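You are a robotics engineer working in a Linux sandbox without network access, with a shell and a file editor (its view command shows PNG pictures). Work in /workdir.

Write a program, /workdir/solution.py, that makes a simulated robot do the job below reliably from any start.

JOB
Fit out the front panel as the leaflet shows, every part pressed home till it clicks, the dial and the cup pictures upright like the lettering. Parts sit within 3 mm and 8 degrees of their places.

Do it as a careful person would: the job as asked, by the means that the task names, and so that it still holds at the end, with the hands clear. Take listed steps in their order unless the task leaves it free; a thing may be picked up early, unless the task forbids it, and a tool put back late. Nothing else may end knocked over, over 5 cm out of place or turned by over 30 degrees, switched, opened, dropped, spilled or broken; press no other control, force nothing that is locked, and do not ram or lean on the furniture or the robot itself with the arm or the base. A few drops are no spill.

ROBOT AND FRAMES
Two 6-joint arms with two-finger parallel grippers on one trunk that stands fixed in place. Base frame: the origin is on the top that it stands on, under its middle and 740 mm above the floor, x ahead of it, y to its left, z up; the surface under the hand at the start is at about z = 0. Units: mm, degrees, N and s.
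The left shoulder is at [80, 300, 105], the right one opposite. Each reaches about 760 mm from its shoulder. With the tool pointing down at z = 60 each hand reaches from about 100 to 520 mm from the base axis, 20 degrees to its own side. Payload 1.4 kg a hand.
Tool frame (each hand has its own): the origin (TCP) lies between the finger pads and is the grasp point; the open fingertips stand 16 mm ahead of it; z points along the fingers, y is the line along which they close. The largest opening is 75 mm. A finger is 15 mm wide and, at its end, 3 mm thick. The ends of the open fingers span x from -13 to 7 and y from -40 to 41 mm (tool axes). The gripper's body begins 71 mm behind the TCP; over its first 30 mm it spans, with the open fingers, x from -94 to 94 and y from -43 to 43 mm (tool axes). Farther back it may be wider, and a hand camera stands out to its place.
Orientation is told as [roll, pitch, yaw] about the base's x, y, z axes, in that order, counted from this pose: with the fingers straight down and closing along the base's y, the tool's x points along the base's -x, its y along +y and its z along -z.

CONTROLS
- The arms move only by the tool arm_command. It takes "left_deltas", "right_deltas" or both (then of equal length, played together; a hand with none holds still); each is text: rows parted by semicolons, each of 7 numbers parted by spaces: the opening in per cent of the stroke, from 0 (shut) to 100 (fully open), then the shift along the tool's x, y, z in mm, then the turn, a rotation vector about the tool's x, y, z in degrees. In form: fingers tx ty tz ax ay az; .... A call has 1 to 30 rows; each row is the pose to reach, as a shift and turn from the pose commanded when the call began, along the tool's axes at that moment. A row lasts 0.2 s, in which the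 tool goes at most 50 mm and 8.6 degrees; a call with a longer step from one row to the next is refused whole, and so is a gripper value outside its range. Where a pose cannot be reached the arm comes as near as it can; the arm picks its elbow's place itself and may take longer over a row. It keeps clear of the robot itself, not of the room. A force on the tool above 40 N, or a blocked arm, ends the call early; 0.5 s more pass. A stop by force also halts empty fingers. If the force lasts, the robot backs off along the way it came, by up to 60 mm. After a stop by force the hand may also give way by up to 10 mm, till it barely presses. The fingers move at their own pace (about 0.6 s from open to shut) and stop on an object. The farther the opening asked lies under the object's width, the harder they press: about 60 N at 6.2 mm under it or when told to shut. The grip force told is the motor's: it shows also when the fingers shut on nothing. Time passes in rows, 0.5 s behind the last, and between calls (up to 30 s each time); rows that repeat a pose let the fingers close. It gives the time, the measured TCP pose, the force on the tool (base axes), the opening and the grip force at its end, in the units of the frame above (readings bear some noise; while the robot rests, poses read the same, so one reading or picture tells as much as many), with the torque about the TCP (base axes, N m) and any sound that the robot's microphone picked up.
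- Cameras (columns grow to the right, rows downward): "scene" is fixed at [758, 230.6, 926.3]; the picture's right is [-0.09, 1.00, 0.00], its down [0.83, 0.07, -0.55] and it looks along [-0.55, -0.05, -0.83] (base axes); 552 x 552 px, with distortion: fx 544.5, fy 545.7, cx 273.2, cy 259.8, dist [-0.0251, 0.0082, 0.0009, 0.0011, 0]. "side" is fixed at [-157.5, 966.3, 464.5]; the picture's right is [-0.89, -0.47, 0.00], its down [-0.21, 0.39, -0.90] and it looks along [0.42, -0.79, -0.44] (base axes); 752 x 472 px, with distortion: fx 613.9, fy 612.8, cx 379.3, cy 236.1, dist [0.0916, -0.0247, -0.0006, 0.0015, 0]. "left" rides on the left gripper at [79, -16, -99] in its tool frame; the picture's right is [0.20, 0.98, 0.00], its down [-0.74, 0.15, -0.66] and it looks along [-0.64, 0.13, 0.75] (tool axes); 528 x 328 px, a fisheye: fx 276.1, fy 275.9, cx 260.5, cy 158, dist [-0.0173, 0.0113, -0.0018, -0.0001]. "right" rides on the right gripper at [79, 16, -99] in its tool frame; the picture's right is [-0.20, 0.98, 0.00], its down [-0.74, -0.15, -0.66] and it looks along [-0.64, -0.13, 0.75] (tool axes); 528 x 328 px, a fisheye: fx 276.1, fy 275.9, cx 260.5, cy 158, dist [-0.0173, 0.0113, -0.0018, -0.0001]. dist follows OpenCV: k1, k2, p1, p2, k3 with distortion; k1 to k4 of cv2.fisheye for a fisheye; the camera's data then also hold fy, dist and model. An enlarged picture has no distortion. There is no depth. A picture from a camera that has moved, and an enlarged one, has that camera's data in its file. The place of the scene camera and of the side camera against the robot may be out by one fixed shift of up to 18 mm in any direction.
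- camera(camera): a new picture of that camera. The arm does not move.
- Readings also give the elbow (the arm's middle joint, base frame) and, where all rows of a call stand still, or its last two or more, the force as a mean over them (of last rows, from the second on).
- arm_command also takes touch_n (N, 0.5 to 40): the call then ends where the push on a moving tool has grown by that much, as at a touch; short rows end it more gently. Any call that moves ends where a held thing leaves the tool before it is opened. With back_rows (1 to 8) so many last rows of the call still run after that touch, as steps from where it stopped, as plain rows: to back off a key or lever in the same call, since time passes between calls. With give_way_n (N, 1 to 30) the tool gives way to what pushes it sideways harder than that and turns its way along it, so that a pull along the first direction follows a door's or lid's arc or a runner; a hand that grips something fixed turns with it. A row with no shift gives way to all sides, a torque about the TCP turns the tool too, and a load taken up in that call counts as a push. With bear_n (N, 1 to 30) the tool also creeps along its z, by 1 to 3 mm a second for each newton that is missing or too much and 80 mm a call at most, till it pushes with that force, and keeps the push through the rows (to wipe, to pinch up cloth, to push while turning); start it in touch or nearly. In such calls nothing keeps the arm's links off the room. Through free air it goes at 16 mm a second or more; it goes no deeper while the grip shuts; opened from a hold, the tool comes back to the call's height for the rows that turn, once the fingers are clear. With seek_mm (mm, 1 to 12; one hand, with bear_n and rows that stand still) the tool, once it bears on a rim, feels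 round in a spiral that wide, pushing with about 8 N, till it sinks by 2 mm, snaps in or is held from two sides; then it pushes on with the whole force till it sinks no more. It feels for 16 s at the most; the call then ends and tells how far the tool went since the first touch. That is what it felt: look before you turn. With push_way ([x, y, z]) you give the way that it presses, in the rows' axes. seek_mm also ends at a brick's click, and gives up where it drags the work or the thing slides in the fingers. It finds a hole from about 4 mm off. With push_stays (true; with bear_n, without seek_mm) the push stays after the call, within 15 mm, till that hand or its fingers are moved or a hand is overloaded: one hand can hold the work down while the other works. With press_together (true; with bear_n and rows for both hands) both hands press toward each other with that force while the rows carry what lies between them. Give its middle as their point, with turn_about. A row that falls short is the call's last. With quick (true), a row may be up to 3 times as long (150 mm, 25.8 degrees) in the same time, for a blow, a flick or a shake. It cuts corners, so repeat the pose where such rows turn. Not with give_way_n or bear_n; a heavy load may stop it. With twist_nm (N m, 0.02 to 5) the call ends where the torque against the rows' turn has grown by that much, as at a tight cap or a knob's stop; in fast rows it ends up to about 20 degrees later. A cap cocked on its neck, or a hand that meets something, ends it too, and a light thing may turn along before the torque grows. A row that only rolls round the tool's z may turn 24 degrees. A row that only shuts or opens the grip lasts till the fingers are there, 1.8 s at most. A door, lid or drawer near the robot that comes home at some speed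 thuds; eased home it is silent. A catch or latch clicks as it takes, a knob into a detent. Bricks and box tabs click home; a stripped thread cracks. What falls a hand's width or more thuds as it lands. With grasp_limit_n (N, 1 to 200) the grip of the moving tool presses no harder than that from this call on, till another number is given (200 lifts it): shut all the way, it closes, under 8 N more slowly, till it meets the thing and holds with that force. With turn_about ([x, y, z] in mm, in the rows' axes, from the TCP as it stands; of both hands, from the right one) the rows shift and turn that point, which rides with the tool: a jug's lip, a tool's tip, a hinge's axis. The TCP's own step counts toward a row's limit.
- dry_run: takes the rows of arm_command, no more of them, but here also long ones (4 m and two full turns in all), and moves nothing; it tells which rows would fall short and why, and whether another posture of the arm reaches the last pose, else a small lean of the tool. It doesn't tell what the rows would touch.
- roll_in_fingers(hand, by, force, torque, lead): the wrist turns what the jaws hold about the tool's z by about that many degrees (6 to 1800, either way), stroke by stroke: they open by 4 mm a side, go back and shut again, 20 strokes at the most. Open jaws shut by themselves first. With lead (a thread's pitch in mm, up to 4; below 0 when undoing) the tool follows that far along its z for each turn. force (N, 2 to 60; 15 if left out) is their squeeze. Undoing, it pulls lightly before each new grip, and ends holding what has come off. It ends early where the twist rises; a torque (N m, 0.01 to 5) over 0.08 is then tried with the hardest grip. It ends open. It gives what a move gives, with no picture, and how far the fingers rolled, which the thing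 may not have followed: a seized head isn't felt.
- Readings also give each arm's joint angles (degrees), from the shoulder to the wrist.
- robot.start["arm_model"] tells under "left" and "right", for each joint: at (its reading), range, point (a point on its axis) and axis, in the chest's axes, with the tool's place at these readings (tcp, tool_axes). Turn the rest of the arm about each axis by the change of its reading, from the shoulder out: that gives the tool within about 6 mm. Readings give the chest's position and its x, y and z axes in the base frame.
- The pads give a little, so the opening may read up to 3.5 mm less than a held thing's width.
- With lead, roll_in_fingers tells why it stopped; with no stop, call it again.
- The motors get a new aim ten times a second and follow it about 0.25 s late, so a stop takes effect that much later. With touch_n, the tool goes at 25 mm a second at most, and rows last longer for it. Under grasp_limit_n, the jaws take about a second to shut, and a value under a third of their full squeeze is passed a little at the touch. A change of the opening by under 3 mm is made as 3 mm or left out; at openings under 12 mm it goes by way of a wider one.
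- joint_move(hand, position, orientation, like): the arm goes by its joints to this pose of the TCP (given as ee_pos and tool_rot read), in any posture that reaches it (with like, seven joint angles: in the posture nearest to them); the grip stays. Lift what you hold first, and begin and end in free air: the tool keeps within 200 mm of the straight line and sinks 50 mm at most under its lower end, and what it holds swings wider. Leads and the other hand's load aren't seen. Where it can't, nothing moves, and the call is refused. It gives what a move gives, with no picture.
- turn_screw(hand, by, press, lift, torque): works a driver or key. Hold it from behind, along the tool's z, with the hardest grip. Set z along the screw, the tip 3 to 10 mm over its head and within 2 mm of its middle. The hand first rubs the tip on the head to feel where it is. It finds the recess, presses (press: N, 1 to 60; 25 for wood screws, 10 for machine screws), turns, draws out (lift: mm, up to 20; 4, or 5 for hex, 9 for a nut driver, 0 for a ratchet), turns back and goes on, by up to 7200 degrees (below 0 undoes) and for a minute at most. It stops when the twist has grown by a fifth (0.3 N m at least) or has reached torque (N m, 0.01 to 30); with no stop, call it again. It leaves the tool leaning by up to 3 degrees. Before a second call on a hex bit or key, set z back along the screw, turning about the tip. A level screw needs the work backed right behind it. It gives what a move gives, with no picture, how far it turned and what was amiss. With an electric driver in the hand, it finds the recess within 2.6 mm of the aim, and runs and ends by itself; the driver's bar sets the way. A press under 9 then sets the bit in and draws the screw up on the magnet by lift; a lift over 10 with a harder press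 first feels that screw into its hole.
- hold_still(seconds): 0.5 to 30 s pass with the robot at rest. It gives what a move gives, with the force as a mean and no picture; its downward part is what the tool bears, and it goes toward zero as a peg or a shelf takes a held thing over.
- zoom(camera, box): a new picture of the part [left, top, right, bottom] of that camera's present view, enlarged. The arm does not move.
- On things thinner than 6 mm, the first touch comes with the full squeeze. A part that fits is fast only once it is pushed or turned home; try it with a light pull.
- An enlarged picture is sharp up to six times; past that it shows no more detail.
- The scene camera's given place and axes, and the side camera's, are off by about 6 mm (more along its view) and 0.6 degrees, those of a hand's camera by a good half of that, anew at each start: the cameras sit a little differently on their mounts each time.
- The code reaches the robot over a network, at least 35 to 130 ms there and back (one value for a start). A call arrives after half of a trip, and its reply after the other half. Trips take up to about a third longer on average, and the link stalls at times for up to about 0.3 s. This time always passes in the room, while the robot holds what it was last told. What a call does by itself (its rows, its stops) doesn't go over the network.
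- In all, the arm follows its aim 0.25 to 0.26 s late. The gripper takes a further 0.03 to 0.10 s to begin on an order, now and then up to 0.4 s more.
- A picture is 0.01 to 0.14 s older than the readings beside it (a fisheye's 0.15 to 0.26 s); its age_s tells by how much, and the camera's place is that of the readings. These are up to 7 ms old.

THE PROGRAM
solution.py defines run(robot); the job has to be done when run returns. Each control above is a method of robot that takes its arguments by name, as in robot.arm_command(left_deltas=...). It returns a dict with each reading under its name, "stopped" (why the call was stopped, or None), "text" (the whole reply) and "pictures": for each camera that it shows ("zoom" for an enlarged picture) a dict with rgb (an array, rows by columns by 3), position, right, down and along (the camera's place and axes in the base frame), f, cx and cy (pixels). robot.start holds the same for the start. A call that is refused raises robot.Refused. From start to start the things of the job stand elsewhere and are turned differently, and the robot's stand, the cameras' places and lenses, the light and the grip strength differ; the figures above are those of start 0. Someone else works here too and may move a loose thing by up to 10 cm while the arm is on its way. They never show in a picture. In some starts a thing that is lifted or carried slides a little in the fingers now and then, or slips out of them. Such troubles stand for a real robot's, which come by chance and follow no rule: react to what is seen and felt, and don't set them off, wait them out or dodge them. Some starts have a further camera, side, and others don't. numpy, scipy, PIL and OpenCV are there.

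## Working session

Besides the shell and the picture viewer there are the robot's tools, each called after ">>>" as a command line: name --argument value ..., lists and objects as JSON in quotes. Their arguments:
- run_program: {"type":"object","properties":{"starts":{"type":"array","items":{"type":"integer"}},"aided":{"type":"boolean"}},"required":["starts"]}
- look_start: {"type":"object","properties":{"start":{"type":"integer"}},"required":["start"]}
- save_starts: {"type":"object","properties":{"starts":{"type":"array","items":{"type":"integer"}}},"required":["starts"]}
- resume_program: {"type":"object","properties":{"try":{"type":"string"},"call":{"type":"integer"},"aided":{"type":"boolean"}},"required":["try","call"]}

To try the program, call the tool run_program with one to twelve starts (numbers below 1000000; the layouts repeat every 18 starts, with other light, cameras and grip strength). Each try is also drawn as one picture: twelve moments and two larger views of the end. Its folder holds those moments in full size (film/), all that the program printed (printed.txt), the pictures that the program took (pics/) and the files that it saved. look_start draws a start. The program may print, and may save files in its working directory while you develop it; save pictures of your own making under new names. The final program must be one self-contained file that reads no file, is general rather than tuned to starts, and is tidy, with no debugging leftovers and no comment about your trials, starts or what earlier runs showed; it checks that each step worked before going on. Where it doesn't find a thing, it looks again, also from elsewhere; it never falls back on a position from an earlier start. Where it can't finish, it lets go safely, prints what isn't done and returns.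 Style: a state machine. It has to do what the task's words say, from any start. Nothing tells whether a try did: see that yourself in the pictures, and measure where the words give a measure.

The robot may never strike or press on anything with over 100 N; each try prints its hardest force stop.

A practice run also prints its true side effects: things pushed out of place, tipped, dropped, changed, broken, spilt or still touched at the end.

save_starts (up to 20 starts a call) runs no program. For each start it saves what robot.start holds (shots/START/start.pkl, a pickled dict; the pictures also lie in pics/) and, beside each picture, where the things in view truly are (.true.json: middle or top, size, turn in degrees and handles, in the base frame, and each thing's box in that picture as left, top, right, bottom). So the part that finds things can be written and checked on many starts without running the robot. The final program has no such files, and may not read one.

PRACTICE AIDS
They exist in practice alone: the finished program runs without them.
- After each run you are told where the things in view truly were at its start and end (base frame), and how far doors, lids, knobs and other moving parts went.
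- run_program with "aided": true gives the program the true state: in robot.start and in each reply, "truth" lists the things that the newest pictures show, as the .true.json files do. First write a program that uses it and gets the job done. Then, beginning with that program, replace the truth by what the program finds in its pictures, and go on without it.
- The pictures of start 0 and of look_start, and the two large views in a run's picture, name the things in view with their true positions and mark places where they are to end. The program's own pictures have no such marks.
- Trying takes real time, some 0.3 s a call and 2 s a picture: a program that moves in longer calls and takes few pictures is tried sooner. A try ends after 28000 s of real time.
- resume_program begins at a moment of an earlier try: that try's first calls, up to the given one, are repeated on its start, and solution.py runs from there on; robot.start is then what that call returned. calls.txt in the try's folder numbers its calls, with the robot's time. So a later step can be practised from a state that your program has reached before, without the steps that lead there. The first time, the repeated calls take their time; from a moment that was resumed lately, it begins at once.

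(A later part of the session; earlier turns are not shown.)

View /workdir/pics/g.png

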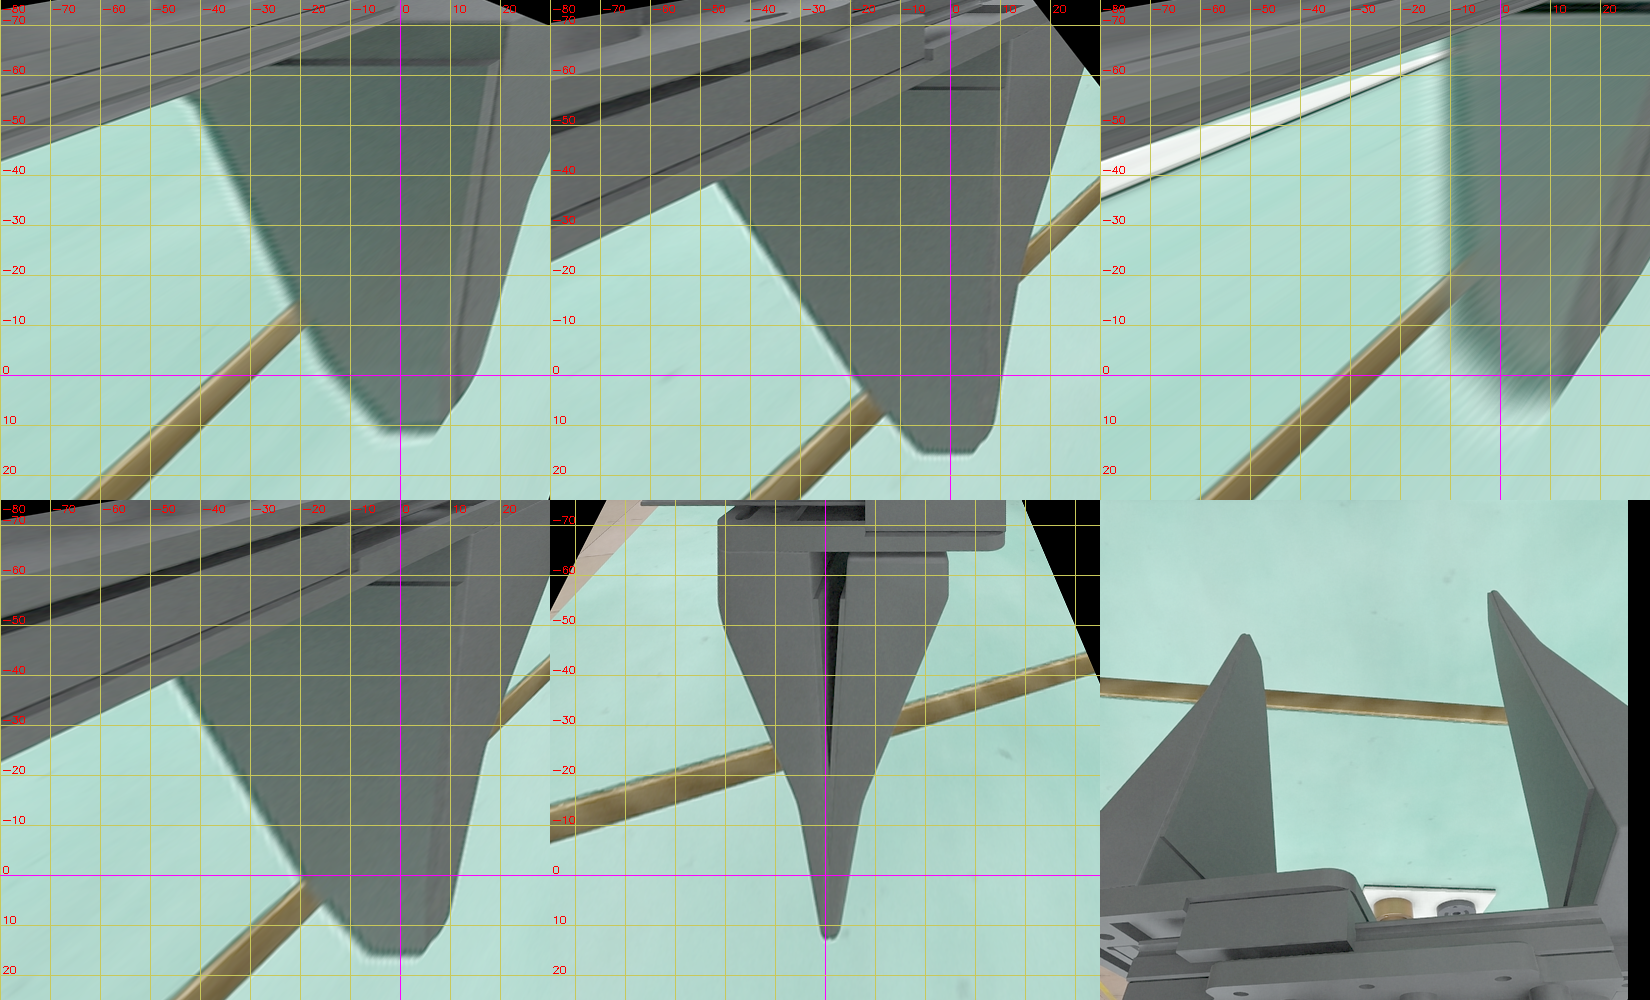

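```bash
cd /workdir && ls -la . src dev && wc -l src/*.py dev/*.py
```

```text
.:
total 52
drwxr-xr-x  8 agent agent  4096 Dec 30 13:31 .
drwxr-xr-x 22 root  root   4096 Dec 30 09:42 ..
drwxr-xr-x  2 agent agent  4096 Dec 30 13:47 dev
drwxr-xr-x  2 agent agent  4096 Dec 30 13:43 pics
drwxr-xr-x 11 agent agent  4096 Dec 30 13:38 runs
drwxr-xr-x 20 agent agent  4096 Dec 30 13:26 shots
-rw-r--r--  1 agent agent 13288 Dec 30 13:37 solution.py
drwxr-xr-x  2 agent agent  4096 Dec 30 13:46 src
drwxr-xr-x  3 agent agent  4096 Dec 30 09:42 start0

dev:
total 56
drwxr-xr-x 2 agent agent 4096 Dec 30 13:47 .
drwxr-xr-x 8 agent agent 4096 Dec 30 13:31 ..
-rw-r--r-- 1 agent agent 2434 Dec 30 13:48 an_err.py
-rw-r--r-- 1 agent agent 1537 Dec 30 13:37 arm0.py
-rw-r--r-- 1 agent agent  414 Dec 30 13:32 build.py
-rw-r--r-- 1 agent agent 2270 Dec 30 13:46 cal_panel.py
-rw-r--r-- 1 agent agent  909 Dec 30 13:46 cal_panel2.py
-rw-r--r-- 1 agent agent  802 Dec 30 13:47 cal_panel3.py
-rw-r--r-- 1 agent agent  803 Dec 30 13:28 grid.py
-rw-r--r-- 1 agent agent  298 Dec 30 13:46 lib.py
-rw-r--r-- 1 agent agent 2323 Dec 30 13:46 vis.py
-rw-r--r-- 1 agent agent 1184 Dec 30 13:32 x1.py
-rw-r--r-- 1 agent agent 1678 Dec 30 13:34 x2.py
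-rw-r--r-- 1 agent agent 2813 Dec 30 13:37 x3.py

src:
total 44
drwxr-xr-x 2 agent agent 4096 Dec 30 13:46 .
drwxr-xr-x 8 agent agent 4096 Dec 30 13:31 ..
-rw-r--r-- 1 agent agent 2210 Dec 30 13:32 a_geom.py
-rw-r--r-- 1 agent agent 4731 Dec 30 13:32 b_kin.py
-rw-r--r-- 1 agent agent 1992 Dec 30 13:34 c_camera.py
-rw-r--r-- 1 agent agent 8215 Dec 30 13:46 d_shape.py
-rw-r--r-- 1 agent agent 5664 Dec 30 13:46 f_fit.py
   94 src/a_geom.py
   93 src/b_kin.py
   43 src/c_camera.py
  154 src/d_shape.py
  112 src/f_fit.py
   34 dev/an_err.py
   26 dev/arm0.py
    7 dev/build.py
   31 dev/cal_panel.py
   14 dev/cal_panel2.py
   12 dev/cal_panel3.py
   13 dev/grid.py
    7 dev/lib.py
   35 dev/vis.py
   26 dev/x1.py
   30 dev/x2.py
   45 dev/x3.py
  776 total
```

```bash
cd /workdir && cat src/a_geom.py src/b_kin.py src/c_camera.py
```

```text
import math
import numpy as np
import cv2
from scipy import ndimage, optimize

# --------------------------------------------------------------------------- geometry
EX, EY, EZ = np.eye(3)
TOOL_DOWN = np.diag([-1.0, 1.0, -1.0])


def unit(v):
    return v / max(float(np.linalg.norm(v)), 1e-12)


def rot(vec):
    """Rotation matrix of a rotation vector in degrees."""
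    return cv2.Rodrigues(np.radians(np.asarray(vec, float)))[0]


def rotvec(R):
    """Rotation vector in degrees of a rotation matrix."""
    return np.degrees(cv2.Rodrigues(np.ascontiguousarray(R, float))[0].ravel())


def angle(R):
    return math.degrees(math.acos(min(1.0, max(-1.0, (R[0, 0] + R[1, 1] + R[2, 2] - 1) / 2))))


def between(a, b):
    return math.degrees(math.acos(min(1.0, max(-1.0, float(unit(a) @ unit(b))))))


def align(a, b):
    """The shortest rotation that takes direction a to direction b."""
    axis = np.cross(a, b)
    if np.linalg.norm(axis) < 1e-9:
        axis = np.cross(a, EX if abs(unit(a)[0]) < 0.9 else EY)
    return rot(unit(axis) * between(a, b))


def wrap(a):
    return (a + 180.0) % 360.0 - 180.0


def pose(R=np.eye(3), p=(0.0, 0.0, 0.0)):
    T = np.eye(4)
    T[:3, :3] = R
    T[:3, 3] = p
    return T


def shift(x, y, z):
    return pose(p=(x, y, z))


def turn(x, y, z):
    return pose(rot((x, y, z)))


def inv(T):
    return pose(T[:3, :3].T, -T[:3, :3].T @ T[:3, 3])


def apply(T, pts):
    return np.asarray(pts, float) @ T[:3, :3].T + T[:3, 3]


def raised(T, dz):
    return shift(0, 0, dz) @ T


def blend(A, B, s):
    return pose(A[:3, :3] @ rot(rotvec(A[:3, :3].T @ B[:3, :3]) * s), A[:3, 3] + (B[:3, 3] - A[:3, 3]) * s)


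def apart(A, B):
    """Distance in mm and degrees between two poses."""
    return float(np.linalg.norm(A[:3, 3] - B[:3, 3])), angle(A[:3, :3].T @ B[:3, :3])


def from_rpy(rpy):
    return rot((0, 0, rpy[2])) @ rot((0, rpy[1], 0)) @ rot((rpy[0], 0, 0)) @ TOOL_DOWN


def to_rpy(R):
    M = R @ TOOL_DOWN
    return [math.degrees(math.atan2(M[2, 1], M[2, 2])), math.degrees(math.asin(min(1.0, max(-1.0, -M[2, 0])))),
            math.degrees(math.atan2(M[1, 0], M[0, 0]))]


def orthonormal(M):
    U, _, Vt = np.linalg.svd(M)
    return U @ Vt

# --------------------------------------------------------------------------- kinematics
class Kinematics:
    """One arm: a turning base, three pitch joints, a sideways wrist joint and the roll.

    Its six angles q are the azimuth, the three pitches, the sideways lean and the roll, in degrees;
    they differ from the robot's joint readings only by signs and offsets.
    """
    MOVING = [0, 1, 3, 4, 5, 6]

    def __init__(self, model, chest):
        pts = np.array(model["point"], float)[self.MOVING] + chest
        axes = np.array(model["axis"], float)[self.MOVING]
        at = np.array(model["at"], float)[self.MOVING]
        tool = pose(orthonormal(np.array(model["tool_axes"], float).T), np.array(model["tcp"]) + chest)
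        self.base = np.array([pts[0, 0], pts[0, 1], pts[1, 2]])
        n = unit(axes[1])
        out = np.cross(n, EZ)
        wrist = pts[5] + axes[5] * ((pts[4] - pts[5]) @ axes[5])
        links = [pts[2] - pts[1], pts[3] - pts[2], wrist - pts[3]]
        self.reach_out = float((pts[1] - self.base) @ out)
        self.lengths = [math.hypot(v @ out, v[2]) for v in links]
        pitch = [math.degrees(math.atan2(v @ out, v[2])) % 360 for v in links]
        pitch[0] = wrap(pitch[0])
        self.tip = -apply(inv(tool), wrist)
        frame = rot((0, 0, math.degrees(math.atan2(out[1], out[0])))) @ rot((0, pitch[2], 0))
        lean, roll = self._wrist(frame.T @ tool[:3, :3])
        q = np.array([math.degrees(math.atan2(out[1], out[0])), pitch[0], pitch[1] - pitch[0], pitch[2] - pitch[1], lean, roll])
        self.sign = np.sign([axes[0] @ EZ, axes[1] @ n, axes[2] @ n, axes[3] @ n, axes[4] @ frame[:, 0], axes[5] @ tool[:3, 2]])
        self.offset = q - self.sign * at
        limits = np.array(model["range"], float)[self.MOVING] * self.sign[:, None] + self.offset[:, None]
        self.low, self.high = limits.min(1), limits.max(1)

    @staticmethod
    def _wrist(M):
        return math.degrees(math.atan2(-M[1, 2], M[2, 2])), math.degrees(math.atan2(-M[0, 1], M[0, 0]))

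    def from_reading(self, angles):
        return self.sign * np.array(angles, float)[self.MOVING] + self.offset

    def to_reading(self, q):
        angles = np.zeros(7)
        angles[self.MOVING] = (q - self.offset) * self.sign
        return angles

    def chain(self, q):
        """The tool's pose, with a point on each joint's axis and that axis."""
        ca, sa = math.cos(math.radians(q[0])), math.sin(math.radians(q[0]))
        out, n = np.array([ca, sa, 0.0]), np.array([-sa, ca, 0.0])
        pts, pitch = [self.base, self.base + self.reach_out * out], 0.0
        for k in range(3):
            pitch += math.radians(q[k + 1])
            along = out * math.sin(pitch) + EZ * math.cos(pitch)
            pts.append(pts[-1] + self.lengths[k] * along)
        x = out * math.cos(pitch) - EZ * math.sin(pitch)
        cb, sb = math.cos(math.radians(q[4])), math.sin(math.radians(q[4]))
        cr, sr = math.cos(math.radians(q[5])), math.sin(math.radians(q[5]))
        y, z = n * cb + along * sb, along * cb - n * sb
        R = np.array([x * cr + y * sr, y * cr - x * sr, z]).T
        return pose(R, pts[-1] + R @ self.tip), np.array(pts + [pts[-1]]), np.array([EZ, n, n, n, x, z])

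    def fk(self, q):
        return self.chain(q)[0]

    def jacobian(self, q):
        """Tool shift in mm and turn in degrees (base axes) for one degree of each joint."""
        T, pts, axes = self.chain(q)
        return np.vstack([np.cross(axes, T[:3, 3] - pts).T * math.radians(1), axes.T])

    def ik(self, T, margin=0.0):
        """The elbow-up angles for a tool pose, or None; margin keeps that many degrees off the joints' ends."""
        R = T[:3, :3]
        w = T[:3, 3] - R @ self.tip - self.base
        radius = math.hypot(w[0], w[1])
        if radius < 40:
            return None
        ca, sa = w[0] / radius, w[1] / radius
        z = R[:, 2]
        pitch = math.atan2(z[0] * ca + z[1] * sa, z[2]) % (2 * math.pi)
        sp, cp = math.sin(pitch), math.cos(pitch)
        a, b, c = self.lengths
        u, v = radius - self.reach_out - c * sp, w[2] - c * cp
        bend = (u * u + v * v - a * a - b * b) / (2 * a * b)
        if abs(bend) >= 1:
            return None
        elbow = math.acos(bend)
        shoulder = math.atan2(u, v) - math.atan2(b * math.sin(elbow), a + b * bend)
        frame = np.array([[ca * cp, sa * cp, -sp], [-sa, ca, 0.0], [ca * sp, sa * sp, cp]])
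        q = np.array([math.degrees(x) for x in (math.atan2(sa, ca), shoulder, elbow, pitch - shoulder - elbow)] + list(self._wrist(frame @ R)))
        return q if self.slack(q) >= margin else None

    def slack(self, q):
        return float(min((q - self.low).min(), (self.high - q).min()))

# --------------------------------------------------------------------------- pictures
class View:
    """A picture with its camera: T is the camera's pose (x right, y down, z along the view)."""

    def __init__(self, data):
        self.rgb = data["rgb"]
        self.h, self.w = self.rgb.shape[:2]
        self.T = pose(orthonormal(np.array([data["right"], data["down"], data["along"]], float).T), data["position"])
        self.f = np.array([data["f"], data.get("fy", data["f"])], float)
        self.c = np.array([data["cx"], data["cy"]], float)
        self.dist = None if data.get("dist") is None else np.array(data["dist"], float)
        self.fisheye = data.get("model") == "fisheye"

    def pixels(self, pts):
        """Pixels of points given in the camera's frame."""
        pts = np.asarray(pts, float)
        xy = pts[..., :2] / np.maximum(pts[..., 2:], 1e-3)
        if self.dist is not None:
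            r2 = (xy ** 2).sum(-1, keepdims=True)
            k = self.dist
            if self.fisheye:
                t = np.arctan(np.sqrt(r2))
                xy = xy * t * (1 + k[0] * t ** 2 + k[1] * t ** 4 + k[2] * t ** 6 + k[3] * t ** 8) / np.sqrt(r2 + 1e-12)
            else:
                r2 = np.minimum(r2, 1.5)
                xy = xy * (1 + k[0] * r2 + k[1] * r2 ** 2)
        return xy * self.f + self.c

    def project(self, pts):
        return self.pixels(apply(inv(self.T), pts))

    def rays(self, uv):
        """Directions in the camera's frame for pixels of an enlarged picture."""
        xy = (np.asarray(uv, float) - self.c) / self.f
        return np.concatenate([xy, np.ones(xy.shape[:-1] + (1,))], -1)

    def on_plane(self, uv, z):
        d = self.rays(uv) @ self.T[:3, :3].T
        return self.T[:3, 3] + d * ((z - self.T[2, 3]) / np.minimum(d[..., 2:], -1e-3))

    def inside(self, uv, border=0.0):
        return (uv[..., 0] >= border) & (uv[..., 0] <= self.w - 1 - border) & (uv[..., 1] >= border) & (uv[..., 1] <= self.h - 1 - border)
```

```bash
cd /workdir && cat src/d_shape.py src/f_fit.py
```

```text
# --------------------------------------------------------------------------- colours
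# Each tone is a stretch in the plane of log(red/green) and log(blue/green), from shade to full light,
# with its tolerance and its range of log brightness, once the bench's mat is balanced to MAT.
MAT = np.array([102.0, 150.0, 132.0])
TONES = {
    "mat": ((-0.28, -0.12), (-0.45, -0.14), 0.13, 4.1, 6.0),
    "white": ((-0.10, -0.08), (0.03, -0.04), 0.12, 4.5, 6.0),
    "steel": ((-0.05, -0.06), (0.05, -0.04), 0.12, 4.1, 6.0),
    "black": ((-0.10, -0.05), (0.03, -0.02), 0.25, 0.0, 4.2),
    "yellow": ((0.05, -0.80), (0.20, -1.40), 0.20, 4.0, 6.0),
    "gold": ((0.10, -0.45), (0.30, -0.80), 0.22, 4.0, 6.0),
    "green": ((-0.65, -0.36), (-1.10, -0.62), 0.19, 3.6, 6.0),
    "lime": ((-0.62, -0.46), (-1.10, -0.75), 0.19, 3.8, 6.0),
    "blue": ((-0.45, 0.33), (-0.65, 0.70), 0.25, 3.8, 6.0),
    "red": ((0.65, -0.10), (1.50, -0.12), 0.20, 4.0, 6.0),
    "orange": ((0.45, -0.60), (0.75, -1.05), 0.21, 4.3, 6.0),
    "brown": ((0.05, -0.20), (0.68, -0.36), 0.15, 3.5, 5.05),
}
TONE_NAMES = list(TONES)
TONE_TABLE = np.array([[*a, *b, tol, lo, hi] for a, b, tol, lo, hi in TONES.values()], np.float32)


def colour_features(rgb):
    logs = np.log(rgb + np.float32(12))
    return logs[..., 0] - logs[..., 1], logs[..., 2] - logs[..., 1], np.maximum(np.maximum(logs[..., 0], logs[..., 1]), logs[..., 2])


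def likeness(features, tone):
    """From 0 to 1, how well colours match a tone (a name, or indices that broadcast against them)."""
    u, v, light = features
    u0, v0, u1, v1, tol, lo, hi = np.moveaxis(TONE_TABLE[TONE_NAMES.index(tone) if isinstance(tone, str) else tone], -1, 0)
    du, dv = u1 - u0, v1 - v0
    s = np.clip(((u - u0) * du + (v - v0) * dv) / (du * du + dv * dv), 0, 1)
    d2 = ((u - u0 - s * du) ** 2 + (v - v0 - s * dv) ** 2) / (tol * tol)
    return np.clip(np.minimum(light - lo, hi - light) * 2.5 + 0.5, 0, 1) / (1 + d2 * d2)


def mat_gain(rgb, previous=None):
    """Gains that bring the mat in this picture to MAT; the previous ones where little of it shows."""
    x = rgb[::3, ::3].reshape(-1, 3).astype(np.float32) + 1
    mat = (x[:, 1] > 1.15 * x[:, 0]) & (x[:, 1] < 2 * x[:, 0]) & (x[:, 1] > 0.97 * x[:, 2]) & (x[:, 2] > 0.7 * x[:, 1]) & (x[:, 1] > 60)
    if mat.mean() < (0.01 if previous is None else 0.15):
        return np.ones(3, np.float32) if previous is None else previous
    return (MAT / np.median(x[mat], 0)).astype(np.float32)


# --------------------------------------------------------------------------- shapes
def rect(w, d, z, x=0.0, y=0.0):
    return np.array([[x + w / 2, y - d / 2, z], [x + w / 2, y + d / 2, z], [x - w / 2, y + d / 2, z], [x - w / 2, y - d / 2, z]])


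def circle(dia, z, x=0.0, y=0.0, n=24):
    a = np.arange(n) * 2 * math.pi / n
    return np.stack([x + dia / 2 * np.cos(a), y + dia / 2 * np.sin(a), np.full(n, float(z))], 1)


def bevelled(w, d, z, c):
    return np.array([[sx * (w / 2 - a * c), sy * (d / 2 - (1 - a) * c), z]
                     for sx, sy, order in ((1, -1, (1, 0)), (1, 1, (0, 1)), (-1, 1, (1, 0)), (-1, -1, (0, 1))) for a in order])


class Solid:
    """A convex body lofted through rings of points, which run anticlockwise and rise."""

    def __init__(self, tone, rings, outlined=True):
        rings = np.array(rings, float)
        k, n = rings.shape[:2]
        self.tone, self.outlined, self.verts = TONE_NAMES.index(tone), outlined, rings.reshape(-1, 3)
        faces = [[r * n + i, r * n + (i + 1) % n, (r + 1) * n + (i + 1) % n, (r + 1) * n + i] for r in range(k - 1) for i in range(n)]
        faces += [list(range(n))[::-1], list(range((k - 1) * n, k * n))]
        self.normals = np.array([unit(np.cross(self.verts[f], np.roll(self.verts[f], -1, 0)).sum(0)) for f in faces])
        self.offsets = (self.normals @ self.verts.T).max(1)
        owner = {(f[i], f[(i + 1) % len(f)]): j for j, f in enumerate(faces) for i in range(len(f))}
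        self.edges = np.array([(a, b, j, owner[b, a]) for (a, b), j in owner.items()])
        self.centre = (self.verts.min(0) + self.verts.max(0)) / 2
        self.radius = float(np.linalg.norm(self.verts - self.centre, axis=1).max())

    def entry(self, eye, pts, grow=0.0):
        """Where each ray from the eye enters, as a share of the way to its point; inf for a miss."""
        rays = pts - eye
        out = np.full(len(pts), np.inf)
        to = self.centre - eye
        near = to @ to - (rays @ to) ** 2 / (rays ** 2).sum(1) < (self.radius + 2 * abs(grow)) ** 2
        if near.any():
            rate = rays[near] @ self.normals.T
            t = (self.offsets + grow - self.normals @ eye) / np.where(np.abs(rate) < 1e-9, 1e-9, rate)
            enter, leave = np.where(rate <= -1e-9, t, 0.0).max(1), np.where(rate > -1e-9, t, np.inf).min(1)
            out[near] = np.where(enter < leave, enter, np.inf)
        return out

    def distance(self, pts):
        """A lower bound of the distance of points from the body, below 0 inside."""
        return (pts @ self.normals.T - self.offsets).max(-1)


class Mark:
    """A line on a face that looks up the shape's z; its tone lies to the left of it."""

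    def __init__(self, tone, pts, closed=True, near_side=False):
        pts = np.array(pts, float)
        self.tone, self.near_side = TONE_NAMES.index(tone), near_side
        self.a, self.b = (pts, np.roll(pts, -1, 0)) if closed else (pts[:-1], pts[1:])


class Shape:
    """Solids and the marks on them."""

    def __init__(self, solids, marks=()):
        self.solids, self.marks = list(solids), list(marks)
        self.verts = np.vstack([s.verts for s in self.solids])
        self.radius = float(np.linalg.norm(self.verts, axis=1).max())
        a, b, tone, left, right, rim = [], [], [], [], [], []
        for s in self.solids:
            if s.outlined:
                a.append(s.verts[s.edges[:, 0]]), b.append(s.verts[s.edges[:, 1]])
                left.append(s.normals[s.edges[:, 2]]), right.append(s.normals[s.edges[:, 3]])
                tone.append(np.full(len(s.edges), s.tone)), rim.append(np.zeros(len(s.edges), bool))
        for m in self.marks:
            up = np.tile(EZ, (len(m.a), 1))
            a.append(m.a), b.append(m.b), left.append(up), right.append(np.cross(m.b - m.a, EZ) if m.near_side else -up)
            tone.append(np.full(len(m.a), m.tone)), rim.append(np.ones(len(m.a), bool))
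        self.a, self.b, self.tone, self.left, self.right, self.marked = (np.concatenate(x) for x in (a, b, tone, left, right, rim))

    def first_hit(self, eye, pts, grow=0.0):
        """The share of the way to each point at which the shape is met, and the tone there (-1 for none)."""
        t = np.array([s.entry(eye, pts, grow) for s in self.solids])
        best = t.min(0)
        return best, np.where(np.isfinite(best), np.array([s.tone for s in self.solids])[t.argmin(0)], -1)

    def distance(self, pts):
        return np.min([s.distance(pts) for s in self.solids], 0)

    def outline(self, eye, step):
        """Points about a step apart on the edges that show from the eye: their edges and shares along them."""
        view = eye - self.a
        shown = np.nonzero(((view * self.left).sum(1) > 0) & ((view * self.right).sum(1) <= 0))[0]
        ends = np.cumsum(np.linalg.norm(self.b[shown] - self.a[shown], axis=1))
        along = np.arange(step / 2, ends[-1], step) if len(shown) else np.zeros(0)
        k = np.searchsorted(ends, along)
        starts = np.concatenate([[0.0], ends])[k]
        edge, share = shown[k], (along - starts) / (ends[k] - starts)
        pts, tangent = self.on_edges(edge, share)
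        if len(self.solids) > 1:
            away = np.cross(tangent, eye - pts)
            beside = pts + 0.8 * away / np.maximum(np.linalg.norm(away, axis=1, keepdims=True), 1e-9)
            keep = self.first_hit(eye, pts, -0.25)[0] > 1
            keep &= self.marked[edge] | (self.first_hit(eye, beside)[1] != self.tone[edge])
            edge, share = edge[keep], share[keep]
        return edge, share

    def on_edges(self, edge, share):
        d = self.b[edge] - self.a[edge]
        return self.a[edge] + d * share[:, None], d / np.linalg.norm(d, axis=1, keepdims=True)

# --------------------------------------------------------------------------- fitting shapes to pictures
class Shot(View):
    """An enlarged picture with balanced colours."""

    def __init__(self, data, gain=None):
        super().__init__(data)
        self.gain = mat_gain(self.rgb, gain)
        self.image = self.rgb.astype(np.float32) * self.gain
        self._blurred, self._features = {}, None

    def blurred(self, level):
        if level not in self._blurred:
            self._blurred[level] = cv2.GaussianBlur(self.image, (0, 0), 0.7 * level)
        return self._blurred[level]

    def tone_map(self, tone):
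        if self._features is None:
            self._features = colour_features(self.blurred(1))
        return likeness(self._features, tone)

    def sample(self, uv, level=1):
        uv = np.asarray(uv, np.float32)
        flat = uv.reshape(-1, uv.shape[-2], 2)
        return cv2.remap(self.blurred(level), flat[..., 0], flat[..., 1], cv2.INTER_LINEAR, borderMode=cv2.BORDER_REPLICATE).reshape(uv.shape[:-1] + (3,))


class Matches:
    """Points on a shape's edges and where the picture shows those edges, within reach pixels of them."""

    def __init__(self, shot, shape, T, reach, step, screens=()):
        self.shot, eye = shot, inv(T)[:3, 3]
        edge, share = shape.outline(eye, step)
        pts, tangent = shape.on_edges(edge, share)
        cam = apply(T, pts)
        uv = shot.pixels(cam)
        d = shot.pixels(cam + 0.1 * tangent @ T[:3, :3].T) - uv
        length = np.linalg.norm(d, axis=1)
        keep = shot.inside(uv, 4) & (cam[:, 2] > 15) & (length * cam[:, 2] > 0.02 * shot.f[0])
        for screen, S, grow in screens:
            index = np.nonzero(keep)[0]
            keep[index] = screen.first_hit(inv(S)[:3, 3], apply(inv(S), cam[index]), grow)[0] > 1
        self.edge, self.share, self.pts, uv = edge[keep], share[keep], pts[keep], uv[keep]
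        self.normal = np.stack([d[keep, 1], -d[keep, 0]], 1) / length[keep, None]
        self.target, self.weight = uv, np.zeros(len(uv))
        if len(uv):
            self._search(uv, shape.tone[self.edge], reach)

    def _search(self, uv, tone, reach):
        level = 1 if reach <= 12 else 2 if reach <= 30 else 3
        n = int(math.ceil(reach / level)) + 3
        t = np.arange(-n, n + 1) * float(level)
        rgb = self.shot.sample(uv[:, None] + t[None, :, None] * self.normal[:, None], level)
        slope = np.linalg.norm(rgb[:, 2:] - rgb[:, :-2], axis=2)
        like = likeness(colour_features(rgb), tone[:, None])
        inner, outer, mid = np.maximum(like[:, 6:], like[:, 5:-1]), np.minimum(like[:, :-6], like[:, 1:-5]), slope[:, 2:-2]
        peak = (mid >= slope[:, 1:-3]) & (mid >= slope[:, 3:-1])
        quality = peak * mid ** 2 / (mid ** 2 + 15.0 ** 2) * (0.05 + 0.95 * inner) * (1 - 0.7 * outer)
        k = (quality * np.exp(-0.5 * (t[3:-3] / reach) ** 2) * mid ** 0.25).argmax(1)
        rows = np.arange(len(uv))
        a, b, c = slope[rows, k + 1], slope[rows, k + 2], slope[rows, k + 3]
        offset = t[k + 3] + level * np.clip(0.5 * (a - c) / np.minimum(a - 2 * b + c, -1e-6), -0.5, 0.5)
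        self.target, self.weight = uv + offset[:, None] * self.normal, quality[rows, k]

    def residuals(self, T):
        """Pixels by which the points miss their edges, and how these change with a shift and turn in the shape's axes."""
        cam = apply(T, self.pts)
        g = self.normal * self.shot.f / cam[:, 2:]
        g = np.column_stack([g, -(g * cam[:, :2]).sum(1) / cam[:, 2]]) @ T[:3, :3]
        return ((self.shot.pixels(cam) - self.target) * self.normal).sum(1), np.hstack([g, np.cross(self.pts, g) * math.radians(1)])


def nudged(T, step):
    return T @ pose(rot(step[3:]), step[:3])


def offset_from(T, T0, frame=np.eye(3)):
    """Shift and turn of T from T0, along the axes of the given frame."""
    return np.concatenate([(T[:3, 3] - T0[:3, 3]) @ frame, rotvec(T[:3, :3] @ T0[:3, :3].T) @ frame])


def near(T0, sigma, frame=np.eye(3)):
    """A prior for fit: the pose lies within these standard deviations of T0."""
    return lambda T: offset_from(T, T0, frame) / np.asarray(sigma, float)


class Fit:
    """A shape's pose T in the frame of a camera, fitted to one or more pictures that it took from one place.

    support is the share of the shape's visible edges that the pictures bear out, count their number.
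    """

    def __init__(self, shots, shape, T, prior, reaches, step, screens=()):
        self.T, self.support, self.count, self.cov = T, 0.0, 0, np.eye(6) * 1e4
        for reach in reaches:
            self.matches = [m for m in (Matches(s, shape, self.T, reach, step, screens) for s in shots) if len(m.pts)]
            if sum(len(m.pts) for m in self.matches) < 8:
                return
            for _ in range(3):
                self._improve(prior, reach)
        r = np.concatenate([m.residuals(self.T)[0] for m in self.matches])
        w = np.concatenate([m.weight for m in self.matches])
        self.count, self.support = len(r), float(np.mean(np.minimum(1.0, w / 0.5) * np.exp(-0.5 * (r / 1.2) ** 2)))

    def _improve(self, prior, reach):
        r, J = (np.concatenate(x) for x in zip(*[m.residuals(self.T) for m in self.matches]))
        scale = max(0.6, reach / 3.5)
        w = np.concatenate([m.weight for m in self.matches]) / (1 + (r / scale) ** 2) ** 2 / (2 * scale) ** 2
        p = prior(self.T)
        Jp = np.array([(prior(nudged(self.T, 0.01 * e)) - p) / 0.01 for e in np.eye(6)]).T
        self.cov = np.linalg.inv(J.T @ (J * w[:, None]) + Jp.T @ Jp + 1e-6 * np.eye(6))
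        self.T = nudged(self.T, -self.cov @ (J.T @ (w * r) + Jp.T @ p))
```

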